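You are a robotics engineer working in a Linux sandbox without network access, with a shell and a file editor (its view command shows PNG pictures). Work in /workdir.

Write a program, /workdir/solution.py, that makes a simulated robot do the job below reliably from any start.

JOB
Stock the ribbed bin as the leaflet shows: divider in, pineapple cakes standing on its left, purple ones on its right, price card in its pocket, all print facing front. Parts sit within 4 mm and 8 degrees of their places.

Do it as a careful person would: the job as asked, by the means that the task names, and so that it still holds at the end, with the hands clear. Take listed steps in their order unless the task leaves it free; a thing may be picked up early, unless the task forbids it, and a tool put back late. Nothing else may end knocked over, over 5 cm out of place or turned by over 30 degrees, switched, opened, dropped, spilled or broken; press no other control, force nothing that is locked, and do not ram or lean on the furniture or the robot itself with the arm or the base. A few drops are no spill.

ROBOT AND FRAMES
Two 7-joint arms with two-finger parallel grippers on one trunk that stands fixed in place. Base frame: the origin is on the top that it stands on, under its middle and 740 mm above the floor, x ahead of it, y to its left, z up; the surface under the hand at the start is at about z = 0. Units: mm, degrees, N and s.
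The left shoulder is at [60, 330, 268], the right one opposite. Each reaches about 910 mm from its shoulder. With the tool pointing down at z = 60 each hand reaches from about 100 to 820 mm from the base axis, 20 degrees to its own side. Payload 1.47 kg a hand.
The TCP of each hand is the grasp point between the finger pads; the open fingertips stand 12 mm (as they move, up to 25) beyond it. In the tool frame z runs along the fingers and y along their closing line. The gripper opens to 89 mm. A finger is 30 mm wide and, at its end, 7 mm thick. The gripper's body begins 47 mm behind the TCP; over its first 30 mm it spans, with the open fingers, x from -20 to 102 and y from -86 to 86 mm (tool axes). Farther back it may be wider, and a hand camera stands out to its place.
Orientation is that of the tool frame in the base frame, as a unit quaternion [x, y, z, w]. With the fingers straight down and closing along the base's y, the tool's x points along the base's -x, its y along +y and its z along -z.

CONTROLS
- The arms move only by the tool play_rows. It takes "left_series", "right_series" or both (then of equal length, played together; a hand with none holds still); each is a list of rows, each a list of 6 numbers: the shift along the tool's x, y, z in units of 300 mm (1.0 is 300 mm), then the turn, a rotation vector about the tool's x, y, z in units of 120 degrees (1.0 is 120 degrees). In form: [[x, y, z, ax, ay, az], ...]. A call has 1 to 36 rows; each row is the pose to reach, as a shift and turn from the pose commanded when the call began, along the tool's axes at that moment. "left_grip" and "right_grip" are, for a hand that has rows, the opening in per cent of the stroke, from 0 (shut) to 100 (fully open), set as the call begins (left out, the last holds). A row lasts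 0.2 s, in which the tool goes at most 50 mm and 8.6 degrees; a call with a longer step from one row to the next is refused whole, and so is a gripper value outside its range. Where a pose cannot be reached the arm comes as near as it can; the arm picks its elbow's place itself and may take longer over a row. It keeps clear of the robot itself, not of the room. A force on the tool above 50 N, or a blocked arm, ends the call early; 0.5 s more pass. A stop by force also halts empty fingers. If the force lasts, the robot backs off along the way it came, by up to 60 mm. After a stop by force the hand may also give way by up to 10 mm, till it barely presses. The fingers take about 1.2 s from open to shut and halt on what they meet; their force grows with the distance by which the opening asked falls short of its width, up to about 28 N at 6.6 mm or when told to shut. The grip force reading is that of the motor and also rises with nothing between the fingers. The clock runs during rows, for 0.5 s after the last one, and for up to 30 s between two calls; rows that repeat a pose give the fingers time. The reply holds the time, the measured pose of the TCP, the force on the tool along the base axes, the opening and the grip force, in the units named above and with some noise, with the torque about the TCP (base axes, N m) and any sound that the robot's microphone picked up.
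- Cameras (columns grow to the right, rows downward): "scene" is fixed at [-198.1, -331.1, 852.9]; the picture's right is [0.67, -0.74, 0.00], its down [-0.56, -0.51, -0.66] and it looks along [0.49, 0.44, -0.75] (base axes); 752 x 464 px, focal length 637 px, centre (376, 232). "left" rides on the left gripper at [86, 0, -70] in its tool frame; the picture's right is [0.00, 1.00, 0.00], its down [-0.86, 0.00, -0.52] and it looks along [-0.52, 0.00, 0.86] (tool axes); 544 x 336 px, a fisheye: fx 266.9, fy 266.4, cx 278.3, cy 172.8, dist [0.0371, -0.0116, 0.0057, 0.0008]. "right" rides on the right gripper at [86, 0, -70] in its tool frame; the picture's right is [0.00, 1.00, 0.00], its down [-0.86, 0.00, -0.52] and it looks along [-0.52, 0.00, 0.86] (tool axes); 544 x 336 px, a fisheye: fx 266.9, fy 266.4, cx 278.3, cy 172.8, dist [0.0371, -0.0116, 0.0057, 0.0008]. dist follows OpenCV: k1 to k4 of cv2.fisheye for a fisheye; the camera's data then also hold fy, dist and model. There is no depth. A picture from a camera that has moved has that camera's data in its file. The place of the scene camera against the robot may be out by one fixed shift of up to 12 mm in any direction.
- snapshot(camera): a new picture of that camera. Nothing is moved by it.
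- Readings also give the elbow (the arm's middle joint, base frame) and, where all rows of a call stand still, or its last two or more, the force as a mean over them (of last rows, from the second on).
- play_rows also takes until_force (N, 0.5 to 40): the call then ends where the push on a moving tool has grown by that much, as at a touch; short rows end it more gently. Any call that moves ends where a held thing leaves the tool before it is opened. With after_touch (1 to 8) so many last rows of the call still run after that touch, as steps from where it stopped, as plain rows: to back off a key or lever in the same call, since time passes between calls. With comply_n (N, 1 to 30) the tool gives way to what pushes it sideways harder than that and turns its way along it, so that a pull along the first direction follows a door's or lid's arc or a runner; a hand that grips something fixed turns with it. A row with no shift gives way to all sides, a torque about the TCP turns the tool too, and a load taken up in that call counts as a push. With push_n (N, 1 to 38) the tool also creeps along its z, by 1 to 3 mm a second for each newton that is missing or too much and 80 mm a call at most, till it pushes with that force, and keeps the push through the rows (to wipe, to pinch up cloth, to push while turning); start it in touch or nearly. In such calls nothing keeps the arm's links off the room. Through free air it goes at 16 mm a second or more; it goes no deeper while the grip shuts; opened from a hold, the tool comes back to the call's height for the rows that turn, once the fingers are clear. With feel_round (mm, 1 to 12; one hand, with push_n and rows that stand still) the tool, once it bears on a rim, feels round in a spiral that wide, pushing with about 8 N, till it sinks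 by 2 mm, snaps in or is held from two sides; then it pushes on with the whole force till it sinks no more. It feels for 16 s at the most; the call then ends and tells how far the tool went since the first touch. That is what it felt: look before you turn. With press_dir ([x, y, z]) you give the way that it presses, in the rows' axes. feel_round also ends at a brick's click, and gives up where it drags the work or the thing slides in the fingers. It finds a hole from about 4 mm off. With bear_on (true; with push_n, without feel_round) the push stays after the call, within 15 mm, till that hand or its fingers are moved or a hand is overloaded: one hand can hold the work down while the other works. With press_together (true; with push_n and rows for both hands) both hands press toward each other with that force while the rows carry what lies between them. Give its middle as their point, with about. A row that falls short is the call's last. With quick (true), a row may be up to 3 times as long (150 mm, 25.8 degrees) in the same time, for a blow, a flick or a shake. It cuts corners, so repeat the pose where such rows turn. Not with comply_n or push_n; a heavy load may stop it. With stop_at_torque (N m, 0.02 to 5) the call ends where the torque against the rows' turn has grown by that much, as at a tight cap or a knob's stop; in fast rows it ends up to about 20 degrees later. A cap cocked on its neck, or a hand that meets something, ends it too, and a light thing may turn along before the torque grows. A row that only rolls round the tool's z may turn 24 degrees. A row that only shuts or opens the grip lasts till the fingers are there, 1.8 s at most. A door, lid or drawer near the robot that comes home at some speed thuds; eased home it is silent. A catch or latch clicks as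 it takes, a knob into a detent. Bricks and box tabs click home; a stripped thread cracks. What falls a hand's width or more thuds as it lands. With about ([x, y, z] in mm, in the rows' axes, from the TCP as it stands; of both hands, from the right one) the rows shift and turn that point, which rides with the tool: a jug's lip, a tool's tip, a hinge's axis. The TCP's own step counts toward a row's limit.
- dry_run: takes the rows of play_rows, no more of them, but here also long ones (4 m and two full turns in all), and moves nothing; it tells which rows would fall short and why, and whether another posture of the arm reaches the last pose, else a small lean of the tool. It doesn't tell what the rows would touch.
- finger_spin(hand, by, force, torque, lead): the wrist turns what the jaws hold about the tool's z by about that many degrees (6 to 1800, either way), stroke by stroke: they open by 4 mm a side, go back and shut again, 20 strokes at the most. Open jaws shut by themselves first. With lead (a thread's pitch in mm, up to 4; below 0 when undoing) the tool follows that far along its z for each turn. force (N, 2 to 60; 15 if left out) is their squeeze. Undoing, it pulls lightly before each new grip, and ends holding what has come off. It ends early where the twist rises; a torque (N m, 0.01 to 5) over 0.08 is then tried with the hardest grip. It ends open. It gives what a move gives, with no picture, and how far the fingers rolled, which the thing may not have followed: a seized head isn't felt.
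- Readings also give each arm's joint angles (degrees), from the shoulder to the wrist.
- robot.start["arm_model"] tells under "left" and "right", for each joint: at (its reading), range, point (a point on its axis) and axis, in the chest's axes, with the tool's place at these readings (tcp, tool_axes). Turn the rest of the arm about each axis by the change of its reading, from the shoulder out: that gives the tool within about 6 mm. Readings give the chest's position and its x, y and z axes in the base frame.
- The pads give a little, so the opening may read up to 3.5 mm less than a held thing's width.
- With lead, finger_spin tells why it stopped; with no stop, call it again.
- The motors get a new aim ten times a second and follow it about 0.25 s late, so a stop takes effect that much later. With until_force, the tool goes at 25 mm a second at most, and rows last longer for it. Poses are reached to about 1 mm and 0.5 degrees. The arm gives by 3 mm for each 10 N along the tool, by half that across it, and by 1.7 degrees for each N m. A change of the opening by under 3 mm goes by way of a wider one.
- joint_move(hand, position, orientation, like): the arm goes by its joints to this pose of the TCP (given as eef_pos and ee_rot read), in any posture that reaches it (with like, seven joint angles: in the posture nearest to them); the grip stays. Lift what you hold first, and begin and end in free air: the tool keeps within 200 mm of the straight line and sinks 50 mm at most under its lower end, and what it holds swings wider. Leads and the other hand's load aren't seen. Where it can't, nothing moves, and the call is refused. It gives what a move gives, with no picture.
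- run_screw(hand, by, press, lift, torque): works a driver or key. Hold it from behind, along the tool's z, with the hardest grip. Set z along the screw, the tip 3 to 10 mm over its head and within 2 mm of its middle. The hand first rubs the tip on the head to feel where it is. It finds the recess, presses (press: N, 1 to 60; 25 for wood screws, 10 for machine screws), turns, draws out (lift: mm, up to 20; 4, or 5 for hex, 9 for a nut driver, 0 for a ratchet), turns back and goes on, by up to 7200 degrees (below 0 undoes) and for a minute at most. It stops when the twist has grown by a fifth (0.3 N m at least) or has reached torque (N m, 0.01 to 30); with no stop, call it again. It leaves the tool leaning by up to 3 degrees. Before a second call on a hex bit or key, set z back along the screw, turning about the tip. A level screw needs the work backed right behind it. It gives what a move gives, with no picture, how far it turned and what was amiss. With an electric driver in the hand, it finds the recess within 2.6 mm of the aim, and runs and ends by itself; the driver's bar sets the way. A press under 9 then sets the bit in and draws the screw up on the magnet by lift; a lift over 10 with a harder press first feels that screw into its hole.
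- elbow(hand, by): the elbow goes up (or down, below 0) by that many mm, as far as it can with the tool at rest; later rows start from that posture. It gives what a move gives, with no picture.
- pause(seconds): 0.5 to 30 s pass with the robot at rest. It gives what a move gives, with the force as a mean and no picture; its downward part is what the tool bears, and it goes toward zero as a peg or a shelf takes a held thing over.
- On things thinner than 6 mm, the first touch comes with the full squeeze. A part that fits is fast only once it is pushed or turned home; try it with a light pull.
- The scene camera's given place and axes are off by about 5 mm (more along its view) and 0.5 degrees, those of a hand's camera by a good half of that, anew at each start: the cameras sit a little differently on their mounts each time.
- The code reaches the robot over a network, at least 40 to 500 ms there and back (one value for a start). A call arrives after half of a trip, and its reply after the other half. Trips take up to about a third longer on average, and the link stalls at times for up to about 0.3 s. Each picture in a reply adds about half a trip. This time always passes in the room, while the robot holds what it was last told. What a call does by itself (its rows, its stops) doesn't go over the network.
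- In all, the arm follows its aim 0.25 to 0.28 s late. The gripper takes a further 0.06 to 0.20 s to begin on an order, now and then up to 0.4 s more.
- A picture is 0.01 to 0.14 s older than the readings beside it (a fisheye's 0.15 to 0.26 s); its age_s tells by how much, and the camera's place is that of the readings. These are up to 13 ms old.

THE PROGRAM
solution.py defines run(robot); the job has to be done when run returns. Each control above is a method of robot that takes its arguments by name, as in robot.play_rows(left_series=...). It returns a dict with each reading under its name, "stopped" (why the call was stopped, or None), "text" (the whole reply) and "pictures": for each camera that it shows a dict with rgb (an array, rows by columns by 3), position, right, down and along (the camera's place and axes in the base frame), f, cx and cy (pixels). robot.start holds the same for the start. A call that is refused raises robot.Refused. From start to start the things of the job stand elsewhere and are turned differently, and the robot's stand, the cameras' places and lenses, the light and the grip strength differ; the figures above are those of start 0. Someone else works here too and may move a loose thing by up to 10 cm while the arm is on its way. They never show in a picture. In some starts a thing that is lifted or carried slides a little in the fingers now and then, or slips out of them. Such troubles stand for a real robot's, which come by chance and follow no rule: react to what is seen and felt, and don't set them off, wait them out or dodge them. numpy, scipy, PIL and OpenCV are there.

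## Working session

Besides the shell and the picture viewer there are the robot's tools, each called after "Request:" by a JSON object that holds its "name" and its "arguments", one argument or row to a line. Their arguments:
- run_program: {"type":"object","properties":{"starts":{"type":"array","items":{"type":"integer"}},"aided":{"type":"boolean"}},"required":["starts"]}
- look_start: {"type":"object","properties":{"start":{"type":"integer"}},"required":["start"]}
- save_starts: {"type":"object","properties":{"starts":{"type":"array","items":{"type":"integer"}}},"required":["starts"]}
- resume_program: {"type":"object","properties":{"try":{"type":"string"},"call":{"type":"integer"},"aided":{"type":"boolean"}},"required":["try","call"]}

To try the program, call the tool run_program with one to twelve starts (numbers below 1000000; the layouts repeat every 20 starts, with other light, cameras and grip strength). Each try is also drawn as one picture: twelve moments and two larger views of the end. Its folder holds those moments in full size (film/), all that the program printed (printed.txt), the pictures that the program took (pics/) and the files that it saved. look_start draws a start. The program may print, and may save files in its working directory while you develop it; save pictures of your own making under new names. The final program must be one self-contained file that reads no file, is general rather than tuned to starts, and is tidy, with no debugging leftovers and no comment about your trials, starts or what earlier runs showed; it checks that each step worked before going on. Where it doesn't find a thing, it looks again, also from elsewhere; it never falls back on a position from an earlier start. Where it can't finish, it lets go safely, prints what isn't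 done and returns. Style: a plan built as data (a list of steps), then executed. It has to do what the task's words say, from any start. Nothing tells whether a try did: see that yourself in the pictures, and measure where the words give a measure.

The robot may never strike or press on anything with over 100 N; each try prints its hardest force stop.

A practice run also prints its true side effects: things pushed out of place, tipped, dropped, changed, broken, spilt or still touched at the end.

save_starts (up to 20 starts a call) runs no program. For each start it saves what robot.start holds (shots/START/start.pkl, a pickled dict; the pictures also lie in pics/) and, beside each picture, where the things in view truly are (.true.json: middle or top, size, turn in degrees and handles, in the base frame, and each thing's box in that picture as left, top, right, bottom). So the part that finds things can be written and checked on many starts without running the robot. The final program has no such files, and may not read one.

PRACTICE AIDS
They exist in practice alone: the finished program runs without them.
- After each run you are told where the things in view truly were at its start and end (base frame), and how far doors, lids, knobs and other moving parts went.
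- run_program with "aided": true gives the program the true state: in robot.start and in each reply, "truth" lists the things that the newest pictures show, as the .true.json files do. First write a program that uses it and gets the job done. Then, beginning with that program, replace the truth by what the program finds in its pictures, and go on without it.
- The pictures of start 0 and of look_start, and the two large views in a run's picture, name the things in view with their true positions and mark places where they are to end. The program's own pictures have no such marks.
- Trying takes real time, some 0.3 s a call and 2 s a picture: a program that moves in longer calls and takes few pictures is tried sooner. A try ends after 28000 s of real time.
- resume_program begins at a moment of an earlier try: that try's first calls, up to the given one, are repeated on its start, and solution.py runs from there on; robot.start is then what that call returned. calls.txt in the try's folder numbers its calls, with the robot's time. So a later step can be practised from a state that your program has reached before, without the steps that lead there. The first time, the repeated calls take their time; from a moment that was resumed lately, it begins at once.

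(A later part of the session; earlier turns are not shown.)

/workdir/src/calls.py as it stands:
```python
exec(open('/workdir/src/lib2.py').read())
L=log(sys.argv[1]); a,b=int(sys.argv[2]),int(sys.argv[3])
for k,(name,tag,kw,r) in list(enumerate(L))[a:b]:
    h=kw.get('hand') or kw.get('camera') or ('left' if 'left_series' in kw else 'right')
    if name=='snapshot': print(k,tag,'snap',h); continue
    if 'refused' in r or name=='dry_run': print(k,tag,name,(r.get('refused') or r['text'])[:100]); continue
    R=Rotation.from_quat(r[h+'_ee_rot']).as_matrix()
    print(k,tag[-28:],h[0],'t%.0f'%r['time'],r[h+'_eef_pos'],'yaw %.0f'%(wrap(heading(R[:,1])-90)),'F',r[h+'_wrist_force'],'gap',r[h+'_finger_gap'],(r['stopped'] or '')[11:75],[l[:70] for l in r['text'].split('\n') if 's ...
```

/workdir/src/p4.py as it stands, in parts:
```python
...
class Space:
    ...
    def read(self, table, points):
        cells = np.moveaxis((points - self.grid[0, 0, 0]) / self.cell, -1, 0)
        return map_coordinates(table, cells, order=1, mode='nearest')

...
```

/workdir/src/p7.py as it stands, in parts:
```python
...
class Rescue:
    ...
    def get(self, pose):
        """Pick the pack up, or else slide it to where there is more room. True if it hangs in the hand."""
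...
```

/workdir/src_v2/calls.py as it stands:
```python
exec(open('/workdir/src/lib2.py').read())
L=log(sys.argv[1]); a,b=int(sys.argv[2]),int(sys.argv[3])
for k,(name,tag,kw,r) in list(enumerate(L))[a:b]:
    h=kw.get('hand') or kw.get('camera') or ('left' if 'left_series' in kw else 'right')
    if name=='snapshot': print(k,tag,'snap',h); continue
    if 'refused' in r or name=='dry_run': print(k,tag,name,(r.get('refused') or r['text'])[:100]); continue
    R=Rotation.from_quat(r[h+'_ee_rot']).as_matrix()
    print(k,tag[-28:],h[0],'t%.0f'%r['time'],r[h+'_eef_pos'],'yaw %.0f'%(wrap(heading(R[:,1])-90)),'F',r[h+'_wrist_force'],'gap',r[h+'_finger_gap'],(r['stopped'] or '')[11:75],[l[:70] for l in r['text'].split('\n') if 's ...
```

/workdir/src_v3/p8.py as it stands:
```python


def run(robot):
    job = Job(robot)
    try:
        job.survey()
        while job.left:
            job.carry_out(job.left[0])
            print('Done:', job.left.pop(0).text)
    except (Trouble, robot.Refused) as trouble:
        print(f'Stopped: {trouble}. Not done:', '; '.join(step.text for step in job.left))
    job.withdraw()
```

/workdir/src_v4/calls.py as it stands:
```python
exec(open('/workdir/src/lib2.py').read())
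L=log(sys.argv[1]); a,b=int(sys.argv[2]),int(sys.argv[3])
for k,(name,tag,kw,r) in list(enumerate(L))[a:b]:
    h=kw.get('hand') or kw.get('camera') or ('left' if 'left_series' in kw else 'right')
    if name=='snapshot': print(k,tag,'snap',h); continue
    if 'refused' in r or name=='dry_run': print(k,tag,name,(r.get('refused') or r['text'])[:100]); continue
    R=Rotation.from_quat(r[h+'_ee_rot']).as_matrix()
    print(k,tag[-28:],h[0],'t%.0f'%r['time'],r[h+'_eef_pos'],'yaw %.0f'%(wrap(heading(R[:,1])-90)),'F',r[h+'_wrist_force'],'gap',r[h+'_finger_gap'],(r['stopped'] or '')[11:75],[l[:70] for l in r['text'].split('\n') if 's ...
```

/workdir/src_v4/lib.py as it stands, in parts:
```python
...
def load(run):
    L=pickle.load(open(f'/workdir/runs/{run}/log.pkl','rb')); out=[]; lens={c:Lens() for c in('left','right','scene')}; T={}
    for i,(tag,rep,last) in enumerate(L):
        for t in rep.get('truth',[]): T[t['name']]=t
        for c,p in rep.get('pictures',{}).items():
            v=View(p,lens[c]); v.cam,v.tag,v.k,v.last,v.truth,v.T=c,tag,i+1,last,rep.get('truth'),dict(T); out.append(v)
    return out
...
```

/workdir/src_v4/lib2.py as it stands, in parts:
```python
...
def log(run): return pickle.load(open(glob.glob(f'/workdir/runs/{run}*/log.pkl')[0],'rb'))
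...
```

```bash
cd /workdir/src; cat p3.py p4.py
```

```text
ON_TABLE = (5, 5, 0, 0, 0, 3)
LOOSELY_ON_TABLE = (5, 5, 5, 0.3, 0.3, 3)
RIB_MARKS = ([('ridge', 38, -0.3, 0, side * COLUMN, 330, 44) for side in (1, -1)]
             + [('ridge', 38, 1.0, rib[0, 3], rib[1, 3], 8, 42) for rib in RIBS])


@dataclass(eq=False)
class Part:
    """A divider, pack or card, and its pose in the bin or tray that holds it."""
    name: str
    holder: 'Holder'
    seat: np.ndarray
    certainty: float = 0.0      # how clearly the print has been seen on the side where the seat has it
    measured: bool = False      # whether it has been seen how far along its slot a pack stands

    @property
    def kind(self):
        return KINDS[self.name]

    @property
    def pose(self):
        return self.holder.pose @ self.seat

    @property
    def solid(self):
        return self.kind.solid, self.pose


class Holder:
    """A bin or tray that stands on the table."""

    def __init__(self, name, parts):
        self.name, self.all_parts, self.pose = name, parts, None

    @property
    def parts(self):
        return [part for part in self.all_parts if part.holder is self]

    @property
    def blockers(self):
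        return [(part.kind.solid, part.seat) for part in self.parts]

    @property
    def solids(self):
        parts = [placed(part.pose, PACK_BODY) if part.name in CAKES else [part.solid] for part in self.parts]
        return sum(parts, placed(self.pose, self.body + [(RIB, rib) for rib in self.ribs]))

    def fit(self, view, pose, fixed):
        """The pose near the given one that best suits the view, and the share of its edges that the view bears out."""
        slack = ON_TABLE if view.lens.known else LOOSELY_ON_TABLE
        return fit_edges([view], self.edges, pose, slack, self.blockers, fixed, spans=(6, 4, 3, 2, 1.5))

    def seek(self, view, centre, reach, fixed=()):
        """The pose at which the view shows it, anywhere within reach of the centre, or None."""
        yaws = np.arange(-90, 90, 3) + (0 if self.pose is None else yaw_of(self.pose))
        for _, pose in search(view, self.marks, centre, reach, yaws)[:3]:
            pose, share = self.fit(view, pose, fixed)
            if share > 0.4:
                return pose
        return None

    def follow(self, view, fixed=()):
        """Bring its pose up to date. False if the view doesn't show it near where it was."""
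        pose, share = self.fit(view, self.pose, fixed)
        moved = abs(between(self.pose, pose)).max()
        if moved > 8 or share < (0.33 if moved < 3 else 0.5):
            return False
        self.pose = pose
        return True

    def orient(self, views):
        """Tell its two ends apart. False if the views leave that open."""
        turned = self.pose @ HALF_TURN
        lead = sum(self.sign(view, self.pose) - self.sign(view, turned) for view in views)
        if lead < -0.5:
            self.pose = turned
        return abs(lead) > 0.5

    def free_seats(self):
        """The poses, facing either way, at which a pack could stand in one of its empty slots."""
        return [slot @ turn for slot in self.slots if not self.part_at(slot) for turn in (frame(), HALF_TURN)]

    def part_at(self, seat):
        return next((part for part in self.parts if (abs(local(seat, part.seat[:3, 3])) < (20, 45, 30)).all()), None)

    def take_stock(self, views):
        """Make the list of its parts agree with the views."""
        for place in [dict.fromkeys(CAKES, slot) for slot in self.slots] + self.stands:
            shares = {name: [colour_at(view, name, self.pose @ seat) for view in views] for name, seat in place.items()}
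            share, name = max((np.mean(seen) if name in CAKES else max(seen), name) for name, seen in shares.items())
            part = self.part_at(place[name])
            if part and (share < 0.5 or part.name != name):
                part.holder = part = None
            if share >= 0.5:
                self.examine(part or self.add(name, place[name]), place[name], views)

    def examine(self, part, seat, views):
        """Note which way the print of a part faces and, if it can shift or tilt at its seat, how it stands."""
        if part.name in self.unsteady:
            upright = frame(*seat[:3, 3], yaw_of(part.seat))
            part.seat = upright @ stance(views, part.name, self.pose @ upright)
        part.certainty += facing(views, part.name, part.pose)
        if part.certainty < 0:
            part.seat, part.certainty = part.seat @ HALF_TURN, -part.certainty

    def add(self, name, seat):
        self.all_parts.append(Part(name, self, seat))
        return self.all_parts[-1]


class Tray(Holder):
    """A tray, with x along its rack and y towards the side that the rack is on."""

    middle = 35
    slots = [frame(k * PITCH, 35, 45) for k in range(-2, 3)]
    stands = [{'divider': frame(0, -66, 52, -90), 'card': frame(0, -65, 37, -90)}]
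    unsteady = ('divider', 'card')
    ribs = [frame((k - 2.5) * PITCH, 35, 4) for k in range(6)]
    body = [(TRAY, frame(z=-2)), (box(200, 22, 0, 30), frame(0, -66))]

    def __init__(self, colour, parts):
        super().__init__(colour + ' tray', parts)
        self.edges = [(TRAY, frame(), colour + ' edge')]
        self.marks = [(self.name, 10, -1, 0, 0, 300, 230), (self.name, 10, 1, 0, 0, 270, 200)]

    def sign(self, view, pose):
        """How clearly the view shows packs on the side where this pose has the rack."""
        return sum(colour_at(view, name, pose @ slot) for name in CAKES for slot in self.slots) / len(self.slots)


class Bin(Holder):
    """The ribbed bin."""

    middle = 0
    slots = [frame(k * PITCH, y, 41) for y in CAKES.values() for k in range(2, -3, -1)]
    guides, pocket = frame(-4, 0, 48, 90), frame(-139.3, 0, 65)
    stands = [{'divider': guides}, {'card': pocket}]
    unsteady = ('card',)
    ribs = RIBS
    body = [(box(258, 219, 0, 4), frame(-4)), (box(13, 219, 0, 60), frame(-138)), (box(3, 219, 0, 105), frame(125)),
            *[(box(258, 3, 0, 105), frame(-4, y)) for y in (109.5, -109.5)]]

    def __init__(self, parts):
        super().__init__('bin', parts)

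    @property
    def edges(self):
        return ([(RIB, rib, 'light') for rib in RIBS]
                + [(DIVIDER, part.seat, 'divider edge') for part in self.parts if part.name == 'divider'])

    @property
    def blockers(self):
        return super().blockers + [(RIB, rib) for rib in RIBS] + [(GUIDE, frame(x)) for x in (-127, 119)]

    @property
    def marks(self):
        marks = list(RIB_MARKS)
        for part in self.parts:
            x, y = part.seat[:2, 3]
            if part.name == 'divider':
                marks += [('divider', z, weight, x, y, length, 5)
                          for z in (60, 88) for weight, length in ((-2, 330), (2, 252))]
            elif part.name in CAKES:
                marks.append((part.name, 60, 0.4, x, y, 22, 50))
        return marks

    @staticmethod
    def sign(view, pose):
        """How clearly the view shows the bluish card pocket at the end where this pose has it."""
        def tint(x, across):
            points = carry(pose, [(x, y, 54) for y in across])
            return np.median(view.sample('cool', points)) if view.inside(view.project(points)).all() else np.nan

        along, beside = np.arange(-40, 41, 5), np.r_[-75:-55:3, 57:76:3]
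        strip = np.mean([tint(x, along) for x in (-142, -139, -136)])
        return np.nan_to_num((strip - np.max([tint(-160, along), tint(-139, beside)])) / 0.02)

    def calibrate(self, views, poses):
        """Fit a camera's mount and the bin's pose to views of the empty bin, given the pose that each shows."""
        lens, corners = views[0].lens, np.concatenate([carry(rib, RIB.corners) for rib in RIBS])
        start = levelled(poses[0])
        shown = [view.project(carry(pose, corners)) for view, pose in zip(views, poses)]

        def misfit(numbers):
            lens.mount = numbers[3:]
            points = carry(start @ frame(*numbers[:2], 0, numbers[2]), corners)
            return np.concatenate([(view.project(points) - pixels).ravel() for view, pixels in zip(views, shown)]
                                  + [numbers[3:] / MOUNT_DOUBT])

        numbers = least_squares(misfit, np.zeros(9)).x
        lens.mount, lens.known = numbers[3:], True
        self.pose, share = fit_edges(views, self.edges, start @ frame(*numbers[:2], 0, numbers[2]), ON_TABLE,
                                     self.blockers, spans=(2.5, 1.5, 1.5), lens=lens)
        return share


def patch(x, ys, zs):
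    return [(x, y, z) for y in ys for z in zs]


def lattice(middle, reach, cell):
    steps = [np.arange(at - far, at + far + 1, cell) for at, far in zip(middle, reach)]
    return np.stack(np.meshgrid(*steps, indexing='ij'), -1)


def colour_at(view, name, pose):
    """How much of a part's colour the view shows where it would be at this pose."""
    points = {
        'divider': patch(0, range(-110, 111, 10), (30, 36, 41)),
        'card': patch(0, range(-38, 39, 4), range(8, 24, 3)),
    }.get(name, [(x, y, 20) for x in range(-6, 7, 2) for y in range(-18, 19, 3)])
    return view.sample(name, carry(pose, points)).mean()


def printed(view, name, pose):
    """How much the front of a part at this pose looks printed (above zero) or plain (below); zero if hidden."""
    in_front = ramp(-local(pose, view.eye)[0], 10, 60)
    if name not in CAKES:
        lime = view.sample('lime', carry(pose, patch(-1, range(-38, -9, 3), range(-10, 1, 2)))).mean()
        return (lime - 0.3) * in_front * (name == 'card')
    y, z = np.meshgrid(np.arange(-22.0, 23), np.arange(15.0, 25))
    points = carry(pose, np.dstack([-bulge(y, z), y, z]))
    light = view.sample('light', points)
    if light.min() == 0 or view.sample('dark', points).mean() > 0.3:
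        return 0.0
    return np.log(abs(light[:, 2:] - light[:, :-2]).mean() / np.median(light) / 0.06) * in_front


def facing(views, name, pose):
    """Above zero if the part at this pose has its print on the front, below zero if on the back."""
    return sum(printed(view, name, pose) - printed(view, name, pose @ HALF_TURN) for view in views)


def stance(views, name, pose):
    """How the divider or the card stands off this pose in its own plane: shifted along, raised or tilted."""
    corner = KINDS[name].solid.corners.max(0)
    _, half, top = corner
    rim = np.array(patch(0, np.linspace(4 - half, half - 4, 16), [top])
                   + patch(0, (-half, half), np.linspace(2, top - 4, 6)))
    outward, best = np.sign(rim) * (abs(rim) == corner), (0, 8, 0)
    for reach, cell in (((30, 10, 24), 2), ((2, 2, 2), 0.5)):
        steps = lattice(best, reach, cell).reshape(-1, 3)
        poses = pose @ twist(np.pad(steps, ((0, 0), (1, 2))))
        best = steps[np.argmax(sum(np.sign(depth) * view.sample(name, carry_all(poses, rim - depth * outward)).sum(1)
                                   for view in views for depth in (-3, -1.5, 1.5, 3)))]
    along, rise, tilt = best
    return frame(0, along, rise * (rise > 7), roll=tilt * (abs(tilt) > 4))


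def cake_offset(view, name, pose):
    """How far along its length a pack stands off this pose, by the two ends of its cake; None if they don't show."""
    _, aside, above = local(pose, view.eye)
    offsets = np.arange(-44, 44.1, 0.25)
    shifts = np.array([[(x, y, 0) for x in range(-8, 9)] for y in offsets])

    def level(point):
        return view.sample(name + ' cake', carry(pose, point + shifts))

    steps = []
    for end in (1, -1):
        angle = np.arctan2(above, aside) + end * np.arccos(CAKE_RADIUS / np.hypot(aside, above))
        outward = np.array([0, np.cos(angle), np.sin(angle)])
        fall = np.mean([level(outward * (CAKE_RADIUS - d)) - level(outward * (CAKE_RADIUS + d))
                        for d in (0.5, 1, 1.5, 2)], 0)
        steps.append(np.median(fall, 1).clip(0) / max(np.median(level(0)), 0.2) + 0.01)
    score = np.sqrt(steps[0] * steps[1])
    return offsets[score.argmax()] if score.max() > 0.05 else None


# ---------------------------------------------------------------- finding a fallen pack

def opaque_points():
    """Points close together on the cake and on the printed or white film, and which of them are coloured."""
    angle, along = (grid.ravel() for grid in np.meshgrid(np.linspace(0, 2 * np.pi, 200), np.linspace(-1, 1, 90)))
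    x, y, z = np.cos(angle) * bulge(48 * along, 0), 48 * along, np.sin(angle) * 36
    white = (abs(y) > 41.5) | ((x > 0) & (abs(y - 14) < 14) & (abs(z + 18) < 10))
    inked = (abs(y) > 28.5) | ((x < 0) & (z > 5) & (z < 34))
    radius = 28 * np.cos(along * np.pi / 2) ** 0.58
    cake = np.stack([13 * np.sin(along * np.pi / 2), radius * np.cos(angle), radius * np.sin(angle)], 1)
    film = np.stack([x, y, z], 1)
    points = np.concatenate([film[white], film[inked & ~white], cake])
    return points, np.arange(len(points)) >= white.sum()


@cache
def appearance(count=500, cell=2.0):
    """Patches of a pack's colour, directions all round it, and the area that each patch shows in each direction."""
    points, coloured = opaque_points()
    _, patch_of, sizes = np.unique(np.round(points[coloured] / 8), axis=0, return_inverse=True, return_counts=True)
    patches = np.stack([np.bincount(patch_of.ravel(), axis) / sizes for axis in points[coloured].T], 1)
    labels = np.r_[np.zeros((~coloured).sum(), int), patch_of.ravel() + 1]
    axes = [frame(yaw=137.5 * k, pitch=np.degrees(np.arccos(height)))[:3, :3]
            for k, height in enumerate(np.linspace(-1, 1, count))]
    areas = []
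    for turn in axes:
        seen = points @ turn
        order, screen = np.argsort(seen[:, 2]), np.zeros((70, 70), int)
        screen[tuple(np.int32(seen[order, :2] / cell + 35).T)] = labels[order]
        areas.append(np.bincount(screen.ravel(), minlength=len(patches) + 1)[1:] * cell ** 2)
    return np.float32(patches), np.float32(axes)[:, :, 2], np.float32(areas)


class Space:
    """The room that solids leave round a point, tabled on a grid."""

    cell = 5.0
    core = np.array(patch(0, np.linspace(-46, 46, 9), np.linspace(-35, 35, 7)))

    def __init__(self, solids, middle, reach):
        self.grid = lattice(middle, reach, self.cell)
        self.distances = np.full(self.grid.shape[:3], 50.0)
        for solid, pose in near(solids, middle, np.linalg.norm(reach)):
            self.distances = np.minimum(self.distances, solid.distances(pose, self.grid))

    def hidden(self, solids, eye):
        """A table of what the solids hide from the eye."""
        return sum((solid.hides(pose, self.grid, eye) for solid, pose in solids), 0 * self.distances).clip(max=1)

    def read(self, table, points):
        cells = np.moveaxis((points - self.grid[0, 0, 0]) / self.cell, -1, 0)
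        return map_coordinates(table, cells, order=1, mode='nearest')

    def room(self, poses):
        """For each pose of a pack, the room round each point of its core; below zero where it is in a solid."""
        _, y, z = self.core.T
        return self.read(self.distances, carry_all(poses, self.core)) - np.minimum(bulge(y, z), 37 - abs(z))


class Sighting:
    """What some views show of a pack that isn't in any known place."""

    def __init__(self, views, name, holders, solids, places):
        """Its middle is looked for among the places, and it cannot lie inside any of the solids."""
        self.views, self.random = views, np.random.default_rng(0)
        parts = [part for holder in holders for part in holder.parts]
        for view in views:
            colour = cv2.morphologyEx(view.maps[name], cv2.MORPH_CLOSE, np.ones((5, 5)))
            evidence = 2 * colour - 1 + (1 - colour) * view.maps['dark']
            for twin in (part for part in parts if part.name == name):
                outline = cv2.convexHull(np.int32(view.project(carry(twin.pose, PACK.corners * 1.05))))
                covered = cv2.fillConvexPoly(np.zeros(colour.shape, np.uint8), outline, 1) > 0
                evidence[covered] = evidence[covered].clip(max=0)
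            view.maps['evidence'] = cv2.GaussianBlur(evidence, (0, 0), 1.5)
            view.maps['blob'] = np.sqrt(cv2.blur(evidence.clip(0), (25, 25)).clip(0))
        colour = sum(view.sample('blob', places) for view in views)
        self.seeds = places.reshape(-1, 3)[np.argsort(-colour.ravel())[:200]]
        self.space = Space(solids, self.seeds[0], (90, 90, 90))
        opaque = [part.solid for part in parts]
        opaque += [(RIB, holder.pose @ rib) for holder in holders for rib in holder.ribs]
        self.hidden = [self.space.hidden(near(opaque, self.seeds[0], 150), view.eye) for view in views]

    def score(self, poses):
        """For each pose, the area of colour borne out, less the area denied, its height and its depth in solids."""
        patches, directions, areas = appearance()
        poses = np.float32(poses)
        points = carry_all(poses, patches)
        total = 10 * (self.space.room(poses) + 2).clip(max=0).sum(1) - 7 * poses[:, 2, 3]
        for view, hidden in zip(self.views, self.hidden):
            eye = np.float32(view.eye)
            sight = ((eye - poses[:, None, :3, 3]) @ poses[:, :3, :3])[:, 0]
            blend = np.exp(150 * (sight / np.linalg.norm(sight, axis=1, keepdims=True) @ directions.T - 1).clip(-0.2))
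            shown = blend @ areas / blend.sum(1, keepdims=True) * 230 ** 2 / ((points - eye) ** 2).sum(2)
            evidence = view.sample('evidence', points)
            gain = evidence.clip(0) + evidence.clip(max=0) * (1 - self.space.read(hidden, points))
            total += (shown * gain).sum(1) / len(self.views)
        return total

    def scatter(self, poses, count, shift, turn):
        """For each pose, that many poses round it, itself first."""
        noise = self.random.normal(size=(len(poses), count, 6)) * np.repeat([shift, turn], 3)
        noise[:, 0] = 0
        return poses[:, None] @ twist(noise)

    def climb(self, poses, shifts):
        """The poses, each improved by trying ever smaller steps, best first."""
        for shift in shifts:
            trials = self.scatter(poses, 24, shift, 2 * shift)
            scores = self.score(trials.reshape(-1, 4, 4)).reshape(len(poses), -1)
            poses = trials[np.arange(len(poses)), scores.argmax(1)]
        return poses[np.argsort(-scores.max(1))]

    def find(self):
        """The likeliest pose of the pack, and its score."""
        poses = self.scatter(np.array([frame(*point) for point in self.seeds]), 20, 0, 120).reshape(-1, 4, 4)
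        poses = self.climb(poses[np.argsort(-self.score(poses))[:40]], np.geomspace(7, 3, 6))
        turns = [frame(yaw=yaw, roll=roll) for yaw in (0, 180) for roll in (0, 90, 180, 270)]
        poses = self.climb((poses[:4, None] @ turns).reshape(-1, 4, 4), np.geomspace(4, 1.5, 6))
        poses = self.climb(poses[:6], np.geomspace(2, 0.4, 12))
        return poses[0], self.score(poses[:1])[0]
```

```bash
cd /workdir/src; cat p7.py p8.py
```

```text
# ---------------------------------------------------------------- standing a fallen pack up again

MEETING = np.array([320.0, 0.0, 260.0])     # where the hands meet, well above everything on the table
TABLE = box(3000, 3000, -100, 0, spacing=999)


def grasps():
    """Ways to take a lying or leaning pack: (tool in the pack's frame, gap of the fingers, drawback)."""
    for turn, yaw, depth, skew, gap in itertools.product(range(0, 360, 15), (90, -90), (30, 41),
                                                         (0, 15, -15, 30, -30), (38, 56)):
        grasp = frame(roll=turn) @ tool(0, 0, depth - 12, yaw) @ frame(roll=skew) @ frame(z=-12)
        yield grasp, gap, abs(skew) * 0.6 + (depth - 30) + (56 - gap) * 0.4
    for face, yaw, offset, lean, depth, skew in itertools.product((90, -90), (90, -90), (0, 13, -13, 26, -26),
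                                                                  (0, 20, -20), (7, 11), (0, 12, -12, 24, -24)):
        grasp = (frame(y=offset, pitch=face) @ tool(0, 0, 0, yaw, lean) @ frame(roll=skew)
                 @ frame(z=37 * abs(np.sin(np.radians(skew))) - depth))
        for gap in (88, 80):
            yield grasp, gap, abs(skew) + abs(lean) * 0.4 + 2 * (depth - 7) + 100 - gap - 0.2 * offset * grasp[1, 0]


def upright(grasp):
    """Whether a pack held like this can be stood in a rack."""
    return abs(grasp[0, 1]) > 0.9 and tilt_of(grasp) < (35 if grasp[2, 0] > 0 else 18)


def pointing(down, across):
    """The axes of a frame that has its -z along one direction and its y along another."""
    z = -down / np.linalg.norm(down)
    x = np.cross(across, z) / np.linalg.norm(np.cross(across, z))
    pose = np.eye(4)
    pose[:3, :3] = np.stack([x, np.cross(z, x), z], 1)
    return pose


class Rescue:
    """Gets a pack that has slipped out of the fingers to stand in a slot again."""

    def __init__(self, job, name):
        self.job, self.part = job, Part(name, None, frame())
        self.tried, self.slid = [], []

    def run(self, spot):
        job, missing = self.job, len(self.job.missing())
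        for _ in range(8):
            pose = self.find(spot)
            holder = self.slotted(pose)
            if holder is None and self.get(pose):
                holder = self.stand_up()
            if holder:
                job.study(holder)
                if len(job.missing()) < missing:
                    return
            spot = job.arm.aim[:3, 3]
        raise Trouble(f'the fallen {self.part.name} cake cannot be stood up')

    def sighting(self, views, middle, reach):
        return Sighting(views, self.part.name, self.job.holders, self.surroundings(), lattice(middle, reach, 8))

    def find(self, spot):
        """The pose of the pack, looked for round the spot first."""
        job = self.job
        spots = [spot[:2]] + sorted((np.array([x, y]) for x in (230, 430) for y in range(-380, 600, 190)),
                                    key=lambda other: np.linalg.norm(other - spot[:2]))
        for _ in range(len(spots) + 3):
            spot = spots.pop(0)
            if job.arm.crowding(job.arm.over(spot, 0, 0, 0)) > 0 or np.linalg.norm(spot - job.arm.shoulder) > 560:
                job.use(job.nearest_arm(spot))
            views = self.look_round(spot)
            if len(views) > 1:
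                pose, score = self.sighting(views, (*spot, 55), (130, 130, 48)).find()
                if score > 500 and np.linalg.norm(pose[:2, 3] - spot) < 50:
                    return pose
                if score > 300 and np.linalg.norm(pose[:2, 3] - spot) >= 50:
                    spots.insert(0, pose[:2, 3])
            if not spots:
                break
        raise Trouble(f'the fallen {self.part.name} cake is not to be seen')

    def look_round(self, spot):
        arm, views = self.job.arm, []
        for turn, lean, aside in ((-95, 0, 0), (0, 0, 0), (0, 25, 70), (95, 0, 0)):
            poses = [arm.over(spot, HOVER, turn, lean) @ frame(x=x, y=y) for x, y in ((-aside, 0), (0, 60), (0, -60))]
            view = arm.look_from([at_height(pose, HOVER) for pose in poses], gap=88)
            views += [view] if view else []
        for holder in self.job.holders:
            if np.linalg.norm(holder.pose[:2, 3] - spot) < 170 and not self.still_there(holder, views):
                self.job.locate(holder)
                self.still_there(holder, views)
        return views

    @staticmethod
    def still_there(holder, views):
        return any([holder.follow(view) for view in views])

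    def slotted(self, pose):
        """The holder in one of whose slots the pack stands upright, or None."""
        for holder in self.job.holders:
            offsets = [abs(between(holder.pose @ seat, pose)) for seat in holder.free_seats()]
            if any((offset < (7, 12, 7, 7, 14, 9)).all() for offset in offsets):
                return holder
        return None

    def surroundings(self):
        """Everything that the hand should keep off. The leaflet leans back behind the trays, with a wall behind it."""
        x, y = np.mean([tray.pose[:2, 3] for tray in self.job.trays], 0)
        leaflet = Prism([(145, 0), (290, 265), (340, 0)], 450, spacing=15)
        room = [(TABLE, frame()), (box(100, 3000, 0, 900, spacing=999), frame(x + 400))]
        return room + [(leaflet, frame(x, y))] + [solid for holder in self.job.holders for solid in holder.solids]

    def get(self, pose):
        """Pick the pack up, or else slide it to where there is more room. True if it hangs in the hand."""
        choices = self.choices(pose)
        if len(self.tried) % 3 < 2 and any(self.take(*choice) for room, *choice in choices if room > 0):
            return self.job.arm.gap > 15 and self.job.arm.opening == 0
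        if any(self.slide(*choice) for choice in self.slides(pose)):
            self.tried = []
            return False
        if any(self.take(*choice) for room, *choice in choices if room > -8):
            return self.job.arm.gap > 15 and self.job.arm.opening == 0
        raise Trouble(f'the fallen {self.part.name} cake is out of reach')

    def strain(self, arm, poses):
        """How awkward some poses are for an arm."""
        return max(30 * arm.crowding(pose) + max(abs(arm.roll(pose)) - 110, 0) + tilt_of(pose) ** 2 / 80
                   + np.linalg.norm(pose[:2, 3] - arm.shoulder) / 20 for pose in poses)

    def choices(self, pose):
        """Ways to take the pack where it lies, best first: (room for the hand, arm, way in, gap)."""
        things, options, ranked = near(self.surroundings(), pose[:3, 3], 250), [], []
        for (grasp, gap, drawback), arm in itertools.product(grasps(), self.job.arms):
            way = [pose @ grasp @ frame(z=-back) for back in (45, 0)]
            if tilt_of(way[1]) < 55:
                repeats = sum(np.linalg.norm(between(way[1], other)) < 15 for other in self.tried)
                options.append((drawback + self.strain(arm, way) + 40 * repeats, arm, way, gap))
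        for cost, arm, way, gap in sorted(options, key=first):
            if cost > 250 or len(ranked) > 5 and cost > ranked[5][0]:
                break
            mouth = box(26, gap - 6, -40, 4), way[1]
            room = min(clearance(placed(way[0], hand(gap)) + placed(way[1], hand(gap)) + [mouth], things),
                       clearance(placed(way[1], hand(gap)), placed(pose, PACK_BODY)) + 2)
            ranked = sorted(ranked + [(cost + 5 * max(4 - room, 0) ** 2, room, arm, way, gap)], key=first)
        return [choice for _, *choice in ranked[:6]]

    def approach(self, arm, way, gap):
        """Bring a hand over the start of a way. False if the arm cannot follow that way."""
        self.job.use(arm)
        above = at_height(way[0], max(HOVER, way[0][2, 3]) + 15)
        if not (arm.can_reach([above, *way], any_posture=True) and arm.travel(above) and arm.can_reach(way)):
            return False
        arm.grip(gap)
        return True

    def take(self, arm, way, gap):
        """Try to lift the pack. False if the arm cannot get there."""
        if not self.approach(arm, way, gap):
            return False
        self.tried.append(way[1])
        if arm.move(way[:1], pace=5, touch=5):
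            arm.move(way[1:], pace=2, touch=4)
        if distance(arm.pose, way[1]) < 9:
            arm.grip(0)
            arm.move([raised(arm.aim, 15)] * 5, pace=5)
            if arm.gap > 15 and np.linalg.norm(arm.force) < 3:
                arm.rise(HOVER + 35)
                return True
            arm.move([raised(arm.aim, -15)], pace=2, touch=4)
            arm.grip(gap)
        arm.move([arm.aim @ frame(z=-30)], pace=15)
        arm.rise(HOVER + 15)
        return True

    def slides(self, pose):
        """Ways to slide the pack to where the fingers fit round it, or else into the open: (arm, way, its end)."""
        things, heights = near(self.surroundings(), pose[:3, 3], 450), carry(pose, opaque_points()[0])[:, 2]
        space = Space([thing for thing in things if thing[0] is not TABLE], (*pose[:2, 3], 65), (270, 270, 65))
        middle, before = frame(*pose[:2, 3], 0, heading(pose[:, 1])), space.room(pose)
        moves = np.array([(*frame(yaw=angle)[:2, 0] * length, 0, 0, 0, turn) for length in range(0, 211, 15)
                          for angle in range(0, 360 if length else 1, 5) for turn in (0, 45, -45, 90, -90)])
        paths = middle @ twist(moves[:, None] * np.linspace(0, 1, 9)[:, None])
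        rooms = space.room(paths @ np.linalg.inv(middle) @ pose)
        scrape, after = (before.clip(max=1) - rooms).max((1, 2)).clip(0), rooms[:, -1].min(1).clip(max=15)
        fingers = np.concatenate([carry(where, solid.points[::2]) for solid, where in hand(88)[:4]])
        across = paths[:, -1] @ tool(0, 0, max(heights.min(), 0) + 22, 0)
        fits = space.read(space.distances, carry_all(across, fingers)).min(1) > 4
        costs = np.linalg.norm(moves[:, :2], axis=1) + 2 * abs(moves[:, 5]) + 30 * scrape - 3 * after + 200 * ~fits
        presses = [tool(0, 0, heights.max() - 7, yaw) @ frame(pitch=pitch, roll=roll) @ frame(z=-25)
                   for yaw in range(0, 360, 90) for pitch, roll in ((0, 0), (25, 0), (-25, 0), (0, 25), (0, -25))]
        useful = np.flatnonzero((scrape < 6) & moves.any(1) & (fits | (after > before.min() + 6)))
        passed = list(self.slid)
        for path in paths[useful[np.argsort(costs[useful])]]:
            if all(np.linalg.norm(between(path[-1], other)) > 25 for other in passed) and len(passed) < 40:
                passed.append(path[-1])
                ways = [(self.strain(arm, path @ press), arm, path @ press)
                        for arm in self.job.arms for press in presses]
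                for strain, arm, way in sorted(ways, key=first):
                    if strain < 100 and all(clearance(placed(step, hand(16)), things) > 0.5 for step in way):
                        yield arm, way, path[-1]

    def slide(self, arm, way, end):
        """Press the fingertips on the pack and draw it along. False if the arm cannot get there."""
        if not self.approach(arm, way, 16):
            return False
        self.slid.append(end)
        arm.move([raised(way[0], 20)], pace=15, ease=True)
        arm.move([raised(way[0], -20)], pace=2, touch=2)
        arm.move([at_height(step, arm.aim[2, 3]) for step in way], pace=6, press=3)
        arm.rise(HOVER)
        return True

    def stand_up(self):
        """Pass the pack from hand to hand until one has it from above, and stand it in a rack. Returns that tray."""
        job, grasp = self.job, self.inspect()
        for _ in range(4):
            if grasp is None or upright(grasp):
                break
            grasp = self.hand_over(grasp)
        if grasp is not None and upright(grasp):
            hold, things = Hold(job.arm, grasp), self.surroundings()

            def cost(place):
                pose = place[0].pose @ place[1]
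                return hold.cost(pose, pose) + 50 * max(1 - clearance(placed(pose @ grasp, hand(34)), things), 0)

            for tray, seat in sorted(((tray, seat) for tray in job.trays for seat in tray.free_seats()), key=cost)[:3]:
                if job.holding(self.part) and job.place(self.part, hold, tray, seat):
                    return tray
        if job.arm.gap > 15:
            raise Trouble(f'the fallen {self.part.name} cake cannot be turned upright')
        return None

    def partner(self):
        return next(arm for arm in self.job.arms if arm is not self.job.arm)

    def inspect(self):
        """Show the held pack to both cameras. Returns the tool's pose in the pack's frame, or None if it is lost."""
        arm, other = self.job.arm, self.partner()
        if not arm.travel(frame(*MEETING, roll=-70 * arm.side) @ tool(0, 0, 0, 180) @ frame(z=-20)):
            return None
        views = [other.look_from([frame(*MEETING, roll=-tilt * other.side) @ tool(0, 0, 130, 180)], gap=88)
                 for tilt in (30, 75)]
        views = [view for view in views if view] + [arm.look()]
        other.travel(other.rest)
        if arm.gap < 15:
            return None
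        pose, _ = self.sighting(views, MEETING, (40, 40, 40)).find()
        grasp = np.linalg.inv(pose) @ arm.pose
        if arm.gap < 35:
            # The fingers lie flat on its faces.
            turn = np.degrees(np.arctan2(grasp[1, 2], -grasp[2, 2]))
            grasp = frame(0, *grasp[1:3, 3], roll=turn) @ tool(0, 0, 0, -90 * np.sign(grasp[0, 1]))
        return grasp

    def hand_over(self, given):
        """The other hand takes the pack by its faces, as near its top as there is room for. Returns that grasp."""
        giver, taker = self.job.arm, self.partner()
        in_the_way = placed(given, hand(round(giver.gap))) + placed(given, hand(min(round(giver.gap) + 14, 88)))
        options = []
        for turn, yaw, offset in itertools.product(range(-180, 180, 15), (90, -90), (0, 10, -10, 18, -18)):
            grasp = frame(roll=turn) @ tool(0, offset, 30, yaw)
            if -0.87 < grasp[:3, 2] @ given[:3, 2] < 0.3:
                room = clearance(placed(grasp, hand(52)) + placed(grasp, hand(30)), in_the_way)
                if room > 3:
                    cost = abs(turn) + abs(offset) if upright(grasp) else 300 + abs(abs(turn) - 130) + abs(offset)
                    options.append((cost - 3 * min(room, 10), grasp))
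        for (_, grasp), yaw in itertools.product(sorted(options, key=first)[:6], (0, 25, -25)):
            ways = given[:3, 2], grasp[:3, 2]
            pose = frame(*MEETING, yaw) @ np.linalg.inv(pointing(ways[0] + ways[1], giver.side * (ways[1] - ways[0])))
            ready = pose @ grasp @ frame(z=-100)
            if (giver.can_reach([pose @ given], any_posture=True) and giver.travel(pose @ given) and taker.travel(ready)
                    and taker.can_reach([pose @ grasp]) and giver.can_reach([pose @ given @ frame(z=-70)])):
                taker.grip(52)
                taker.move([pose @ grasp], pace=5, touch=6)
                if giver.gap > 15 and distance(taker.pose, pose @ grasp) < 8:
                    taker.grip(0)
                    if 20 < taker.gap < 38:
                        giver.grip(min(giver.gap + 14, 88))
                        giver.move([pose @ given @ frame(z=-70)], pace=12)
                        self.job.use(taker)
                        return grasp if taker.gap > 15 else None
                    taker.grip(52)
                taker.move([ready], pace=12)
            taker.travel(taker.rest)
            if giver.gap < 15:
                break
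        return None


def run(robot):
    job = Job(robot)
    try:
        job.survey()
        while steps := job.steps_left():
            job.attempt(steps[0])
            if steps[0] not in job.steps_left():
                print('Done:', steps[0].text)
    except (Trouble, robot.Refused) as trouble:
        print(f'Stopped: {trouble}. Not done:', '; '.join(step.text for step in job.steps_left()))
    job.withdraw()
```

```bash
cd /workdir/src; cat lib2.py; ls /workdir/runs | tail -12; cat /workdir/runs/032_start700/printed.txt | cut -c1-330 | head -70; python calls.py 032_start701 0 12
```

```text
import pickle,glob,time,sys,re,ast
for f in sorted(glob.glob('/workdir/src/p[1-9].py')): exec(open(f).read())
exec('def '+'def '.join(open('/workdir/src/lib.py').read().split('\ndef ',2)[2].replace('\ndef ','\n\0').split('\0')).split('RUNS=')[0])
def log(run): return pickle.load(open(glob.glob(f'/workdir/runs/{run}*/log.pkl')[0],'rb'))
def views(run):
    L=log(run); txt=open(glob.glob(f'/workdir/runs/{run}*/printed.txt')[0]).read(); lens={c:Lens() for c in('left','right','scene')}; out=[]; T={}; last=None
    cals=[]
    for l in txt.split('\n'):
        if l.strip().startswith('cal '): cals.append(ast.literal_eval(l[l.rindex('['):]))
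        elif l.strip().startswith('stock') and cals:
            c='right' if not lens['right'].known else 'left'
            if not lens[c].known: lens[c].mount,lens[c].known=cals[-1],True
            cals=[]
    for k,(name,tag,kw,r) in enumerate(L):
        if 'left_eef_pos' in r: last=r
        for t in r.get('truth',[]): T[t['name']]=t
        if name=='snapshot':
            c=kw['camera']; v=View(r['pictures'][c],lens[c]); v.cam,v.tag,v.k,v.last,v.truth,v.T=c,tag,k,last,r.get('truth'),dict(T); out.append(v)
    return out
def sheet(V,cols=3,sc=1):
    ims=[]
    for v in V:
        im=cv2.resize(v.picture['rgb'],(int(544*sc),int(336*sc))); cv2.putText(im,'%d %s'%(v.k,v.tag),(3,12),0,.45,(255,0,0)); ims.append(im)
    save(grid(ims,cols))
def tilt(P): return np.degrees(np.arccos(np.clip(P[2,2],-1,1)))
def outline(v,P,sc=1,im=None,col=(255,0,0)):
    y=np.linspace(-48,48,25); z=np.linspace(-37,37,20)
    im=dots(v,carry(P,[(0,a,-37) for a in y]+[(0,s*48,b) for b in z for s in(1,-1)]),sc,col,im)
    return dots(v,carry(P,[(0,a,37) for a in y]),sc,(0,255,0),im)
def rectify(v,P,side):
    y,z=np.meshgrid(np.arange(-55,55,.5),np.arange(45,-45,-.5)); px=v.project(carry(P,np.dstack([side*bulge(y,z),y,z]))).astype(np.float32)
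    return cv2.remap(v.picture['rgb'],px,None,cv2.INTER_LINEAR), cv2.remap(v.maps['evidence'],px,None,cv2.INTER_LINEAR)
031_start657
031_start658
032_start700
032_start701
032_start702
032_start703
032_start704
032_start705
032_start706
032_start707
032_start708
032_start709
    cal 3 0.83 [269.3, 109.7, 0.0, -8.7] [0.0, 2.1, 1.0, 0.1, 0.1, -0.0]
    stock blue tray [284.9, -180.6, 0.0, -0.1]: pu'(-88,35.0|1.0) pi(-44,35.0|0.7) pu(0,35.0|0.9) pi(44,35.0|1.2) pu(88,35.0|0.9) ca(0,-65.0|1.1)
    cal 3 0.78 [268.9, 110.1, 0.0, -8.6] [-0.2, -0.7, -2.2, -0.1, 0.1, 0.1]
    stock brown tray [285.1, 361.2, 0.0, -180.0]: pi'(-88,35.0|0.7) pu'(-44,35.0|0.8) pi(0,35.0|0.7) pi'(44,35.0|1.1) pu'(88,35.0|1.5) di(0,-66.0|0.0)
    pick divider [286.0, 426.5, 52.0, 89.9] left 90 0 -> True gap 2.7 t=72
    stock bin [272.3, 110.6, 0.0, -8.7]: di(-4,0.0|0.0)
Done: divider in its guides
    pick pineapple [241.2, -145.6, 45.0, -0.1] right -90 0 -> True gap 29.8 t=116
    measure pineapple True [88.0, 55.5, 41.0, 0.0]
Done: pineapple cake in slot 5 from the front
    pick pineapple [328.8, -145.5, 45.0, -0.1] right -90 0 -> True gap 30.1 t=148
Done: pineapple cake in slot 4 from the front
    pick pineapple [241.4, 325.8, 45.0, -0.0] left 90 15 -> True gap 30.0 t=184
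Done: pineapple cake in slot 3 from the front
    pick pineapple [372.9, 326.0, 45.0, -0.0] left 90 0 -> True gap 29.8 t=211
Done: pineapple cake in slot 2 from the front
   #153 pick.can_reach left hand would fall short: row 1 (row 1: the arm would meet the robot's body; short by 96.0 mm and 80.0 degrees; another posture of the arm reaches the last pose)
    pick pineapple [284.6, 326.1, 45.0, 179.8] left 90 0 -> True gap 30.2 t=240
    measure pineapple True [-88.0, 55.8, 41.0, 0.0]
Done: pineapple cake in slot 1 from the front
    pick purple [197.3, 325.5, 45.0, -0.0] left -90 30 -> True gap 30.1 t=272
    measure purple True [88.0, -55.5, 41.0, 0.0]
Done: purple cake in slot 5 from the front
    pick purple [284.9, -145.4, 45.0, -0.1] right -90 0 -> True gap 30.2 t=305
Done: purple cake in slot 4 from the front
    pick purple [373.1, -145.7, 45.0, -0.2] right -90 0 -> True gap 30.0 t=335
    measure purple True [0.0, -51.8, 41.0, 0.0]
    measure purple True [0.0, -51.8, 41.0, 0.0]
    pick purple [265.4, 58.9, 41.0, -8.5] left 90 0 -> True gap 29.8 t=366
    measure purple True [0.0, -55.5, 41.0, 0.0]
Done: purple cake in slot 3 from the front
    pick purple [197.8, -144.0, 45.0, 179.8] right -90 0 -> True gap 30.1 t=389
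Done: purple cake in slot 2 from the front
    pick purple [328.9, 326.1, 45.0, 0.0] left 90 0 -> True gap 30.3 t=423
Done: purple cake in slot 1 from the front
    pick card [285.1, -244.6, 37.0, -90.2] right 90 0 -> True gap 1.6 t=458
   #295 place.lower.feel t=493 at [133.9, 110.1, 92.1] STOP  []
    stock bin [274.4, 110.1, 0.0, -9.0]: pu(-44,-54.0|1.8) pi(88,55.5|1.5) pu(44,-54.0|1.7) pi(44,54.0|2.1) pu(0,-55.5|2.7) ca(-139,-1.0|1.7) pi(-44,54.0|1.7) pu(-88,-54.0|1.9) pi(-88,55.8|1.7) pi(0,54.0|2.5) pu(88,-55.5|2.2) di(-4,0.0|0.0)
Done: price card in its pocket
calls 309
                                                                                                                                                                                                                                                                                                                                          
0  r t0 [462.5, 20.1, 355.0] yaw 0 F [-0.3, -0.9, -0.2] gap 88.7  
1 use.rise.move l t1 [363.9, 424.5, 313.9] yaw 0 F [-0.7, -0.1, 1.3] gap 88.8  
2 use.travel l t5 [309.9, 559.8, 270.1] yaw -140 F [-0.3, 0.4, -0.2] gap 88.8  
3 look_from.travel r t8 [436.1, -20.1, 366.7] yaw -37 F [0.9, 0.3, 0.1] gap 88.7 ght hand): the arm was blocked; the commanded pose is now the me 
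4 locate.look_from.travel r t10 [329.8, 79.8, 280.3] yaw -123 F [-0.2, 0.1, 0.5] gap 88.7  
5 locate.look_from.look.move r t11 [329.9, 80.0, 280.4] yaw -123 F [0.7, 0.1, -0.9] gap 88.7  
6 locate.look_from.look snap right
7 calibrate.look_from.travel r t14 [361.6, 123.1, 205.1] yaw -124 F [0.1, -0.6, 0.6] gap 88.7  
8 alibrate.look_from.look.move r t15 [361.6, 122.7, 205.2] yaw -124 F [0.0, -0.1, 1.0] gap 88.7  
9 calibrate.look_from.look snap right
10 calibrate.look_from.travel r t18 [390.2, 157.6, 205.2] yaw -39 F [0.2, -0.9, 0.3] gap 88.7  
11 alibrate.look_from.look.move r t19 [390.3, 157.4, 205.0] yaw -39 F [-0.3, 0.6, -0.3] gap 88.7  
```

```bash
cd /workdir/src; cat > /tmp/a.py <<'E'
exec(open('/workdir/src/lib2.py').read())
L=log('032_start701')
for k in (0,2,3,4):
    name,tag,kw,r=L[k]; print(k,tag,kw); print(r['text'][:1500]); print()
for d in sorted(glob.glob('/workdir/runs/03[0-2]*')):
    L=log(d.split('/')[-1])
    for k,(name,tag,kw,r) in enumerate(L):
        if 'blocked' in (r.get('stopped') or ''): print(d,k,tag,r['stopped'][:100])
E
python /tmp/a.py; grep -l "blocked" /workdir/runs/*/printed.txt | head -30; ls /workdir/runs/032_start701
```

```text
0  {}
time: 0.0
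left_eef_pos: [363.9, 424.5, 313.9]
left_ee_rot: [0.0, 1.0, 0.0, 0.0]
left_wrist_force: [-0.6, 0.0, 0.8]
left_wrist_torque: [-0.01, 0.01, 0.0]
left_finger_gap: 88.8
left_gripper_force: 0.0
left_joint angles: [-37.3, -33.0, 15.1, 131.6, 8.3, 80.5, 154.1]
left_elbow: [-24.7, 250.3, 540.9]
right_eef_pos: [462.5, 20.1, 355.0]
right_ee_rot: [0.0, 1.0, 0.0, 0.0]
right_wrist_force: [-0.3, -0.9, -0.2]
right_wrist_torque: [0.02, -0.03, 0.01]
right_finger_gap: 88.7
right_gripper_force: 0.1
right_joint angles: [33.5, 11.8, 8.8, 81.6, -1.8, 86.7, -137.8]
right_elbow: [152.7, -261.8, 545.8]
chest position: [0.1, -0.0, 267.9]
chest axes: [[1.0, 0.0, 0.0], [0.0, 1.0, 0.0], [0.0, 0.0, 1.0]]

2 use.travel {'hand': 'left', 'position': [310.0, 560.0, 270.0], 'orientation': [0.9396926207859084, 0.3420201433256688, -5.753957801139251e-17, 2.0942693688384965e-17], 'like': [-42.61405596961119, -25.0, 0.0, 140.0, 0.0, 65.0, -2.6140559696111723]}
time: 5.4
left_eef_pos: [309.9, 559.8, 270.1]
left_ee_rot: [0.94, 0.342, -0.001, 0.0]
left_wrist_force: [-0.3, 0.4, -0.2]
left_wrist_torque: [0.01, 0.03, 0.05]
left_finger_gap: 88.8
left_gripper_force: 0.1
left_joint angles: [-42.0, -26.9, -0.5, 135.6, -0.3, 71.4, -2.3]
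left_elbow: [-4.1, 273.3, 551.0]
right_eef_pos: [462.5, 20.2, 355.0]
right_ee_rot: [0.0, 1.0, 0.0, 0.0]
right_wrist_force: [-0.3, -0.1, -0.8]
right_wrist_torque: [0.01, 0.01, 0.0]
right_finger_gap: 88.7
right_gripper_force: 0.1
right_joint angles: [33.5, 11.8, 8.8, 81.6, -1.8, 86.7, -137.8]
right_elbow: [152.7, -261.8, 545.8]
chest position: [0.1, -0.0, 267.9]
chest axes: [[1.0, 0.0, 0.0], [0.0, 1.0, 0.0], [0.0, 0.0, 1.0]]

3 look_from.travel {'hand': 'right', 'position': [330.0, -180.0, 290.0], 'orientation': [0.9762960071199334, -5.97808890069884e-17, 0.2164396139381028, 1.325310402089932e-17], 'like': [42.38706886699644, -25.0, 0.0, 140.0, 0.0, 65.0, 42.38706886699643]}
time: 7.5
left_eef_pos: [310.1, 559.7, 270.3]
left_ee_rot: [0.94, 0.342, -0.001, 0.0]
left_wrist_force: [-0.2, -0.2, -0.3]
left_wrist_torque: [0.02, -0.05, -0.01]
left_finger_gap: 88.8
left_gripper_force: 0.1
left_joint angles: [-42.0, -26.9, -0.5, 135.5, -0.3, 71.4, -2.3]
left_elbow: [-4.1, 273.3, 551.0]
right_eef_pos: [436.1, -20.1, 366.7]
right_ee_rot: [0.317, 0.947, 0.01, 0.053]
right_wrist_force: [0.9, 0.3, 0.1]
right_wrist_torque: [0.02, 0.02, 0.0]
right_finger_gap: 88.7
right_gripper_force: 0.2
right_joint angles: [34.1, -1.4, 7.5, 96.8, -4.6, 80.5, -100.8]
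right_elbow: [94.2, -299.1, 561.0]
the right forearm leant on something, up to 18 N
chest position: [0.1, -0.0, 267.9]
chest axes: [[1.0, 0.0, 0.0], [0.0, 1.0, 0.0], [0.0, 0.0, 1.0]]
stops so far: 1
stopped (right hand): the arm was blocked; the commanded pose is now the measured one

4 locate.look_from.travel {'hand': 'right', 'position': [330.0, 80.0, 280.0], 'orientation': [0.8594706354060077, 0.46310271041435114, 0.19054005256784798, -0.10266739915434064], 'like': [56.63363399894044, -25.0, 0.0, 140.0, 0.0, 65.0, 0.0]}
time: 10.1
left_eef_pos: [310.0, 559.9, 270.4]
left_ee_rot: [0.94, 0.342, -0.001, 0.0]
left_wrist_force: [-0.3, -0.5, 0.1]
left_wrist_torque: [0.0, 0.0, -0.03]
left_finger_gap: 88.8
left_gripper_force: 0.0
left_joint angles: [-42.0, -26.9, -0.5, 135.5, -0.3, 71.4, -2.3]
left_elbow: [-4.1, 273.3, 551.0]
right_eef_pos: [329.8, 79.8, 280.3]
right_ee_rot: [0.859, 0.463, 0.191, -0.102]
right_wrist_force: [-0.2, 0.1, 0.5]
right_wrist_torque: [-0.04, 0.02, 0.0]
right_finger_gap: 88.7
right_gripper_force: 0.1
right_joint angles: [31.0, -15.6, 24.3, 132.2, 10.9, 37.5, -8.0]
right_elbow: [20.8, -329.5, 561.1]
chest position: [0.1, -0.0, 267.9]
chest axes: [[1.0, 0.0, 0.0], [0.0, 1.0, 0.0], [0.0, 0.0, 1.0]]
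stops so far: 1

/workdir/runs/019_start0/printed.txt
/workdir/runs/032_start701/printed.txt
calls.txt
film
film.png
log.pkl
pics
printed.txt
solution.pyTraceback (most recent call last):
  File "/tmp/a.py", line 6, in <module>
    L=log(d.split('/')[-1])
  File "<string>", line 4, in log
IndexError: list index out of range
```

```bash
cd /workdir/src; cat > /tmp/a.py <<'E'
import pickle,glob,collections
for f in sorted(glob.glob('/workdir/runs/*/log.pkl')):
    try: L=pickle.load(open(f,'rb'))
    except Exception as e: print(f,e); continue
    for k,(name,tag,kw,r) in enumerate(L):
        for l in r.get('text','').split('\n'):
            if 'leant' in l or 'struck' in l or 'rammed' in l or 'blocked' in l: print(f.split('/')[-2],k,tag,l[:100])
E
python /tmp/a.py; head -8 /workdir/runs/032_start701/calls.txt | cut -c1-250; ls /workdir/runs/032_start701/film /workdir/shots
```

```text
1 1.4 s play_rows
2 5.4 s joint_move
3 7.5 s joint_move
4 10.1 s joint_move
5 11.2 s play_rows
6 11.4 s snapshot
7 13.6 s joint_move
8 14.7 s play_rows
/workdir/runs/032_start701/film:
00_0s.png
01_24s.png
02_47s.png
03_70s.png
04_98s.png
05_133s.png
06_171s.png
07_214s.png
08_271s.png
09_339s.png
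10_422s.png
11_508s.png

/workdir/shots:
0
1
10
11
12
13
14
15
16
17
18
19
2
3
4
5
6
7
8
9Traceback (most recent call last):
  File "/tmp/a.py", line 5, in <module>
    for k,(name,tag,kw,r) in enumerate(L):
          ^^^^^^^^^^^^^^^
ValueError: not enough values to unpack (expected 4, got 2)
```

Request:
{"name": "look_start", "arguments": {
  "start": 701
}}

```text
time: 0.0
left_eef_pos: [363.9, 424.5, 313.9]
left_ee_rot: [0.0, 1.0, 0.0, 0.0]
left_wrist_force: [-0.6, 0.0, 0.8]
left_wrist_torque: [-0.01, 0.01, 0.0]
left_finger_gap: 88.8
left_gripper_force: 0.0
left_joint angles: [-37.3, -33.0, 15.1, 131.6, 8.3, 80.5, 154.1]
left_elbow: [-24.7, 250.3, 540.9]
right_eef_pos: [462.5, 20.1, 355.0]
right_ee_rot: [0.0, 1.0, 0.0, 0.0]
right_wrist_force: [-0.3, -0.9, -0.2]
right_wrist_torque: [0.02, -0.03, 0.01]
right_finger_gap: 88.7
right_gripper_force: 0.1
right_joint angles: [33.5, 11.8, 8.8, 81.6, -1.8, 86.7, -137.8]
right_elbow: [152.7, -261.8, 545.8]
chest position: [0.1, -0.0, 267.9]
chest axes: [[1.0, 0.0, 0.0], [0.0, 1.0, 0.0], [0.0, 0.0, 1.0]]
pictures: runs/033_start701/pics/000_scene.png, runs/033_start701/pics/000_right.png, runs/033_start701/pics/000_left.png
```

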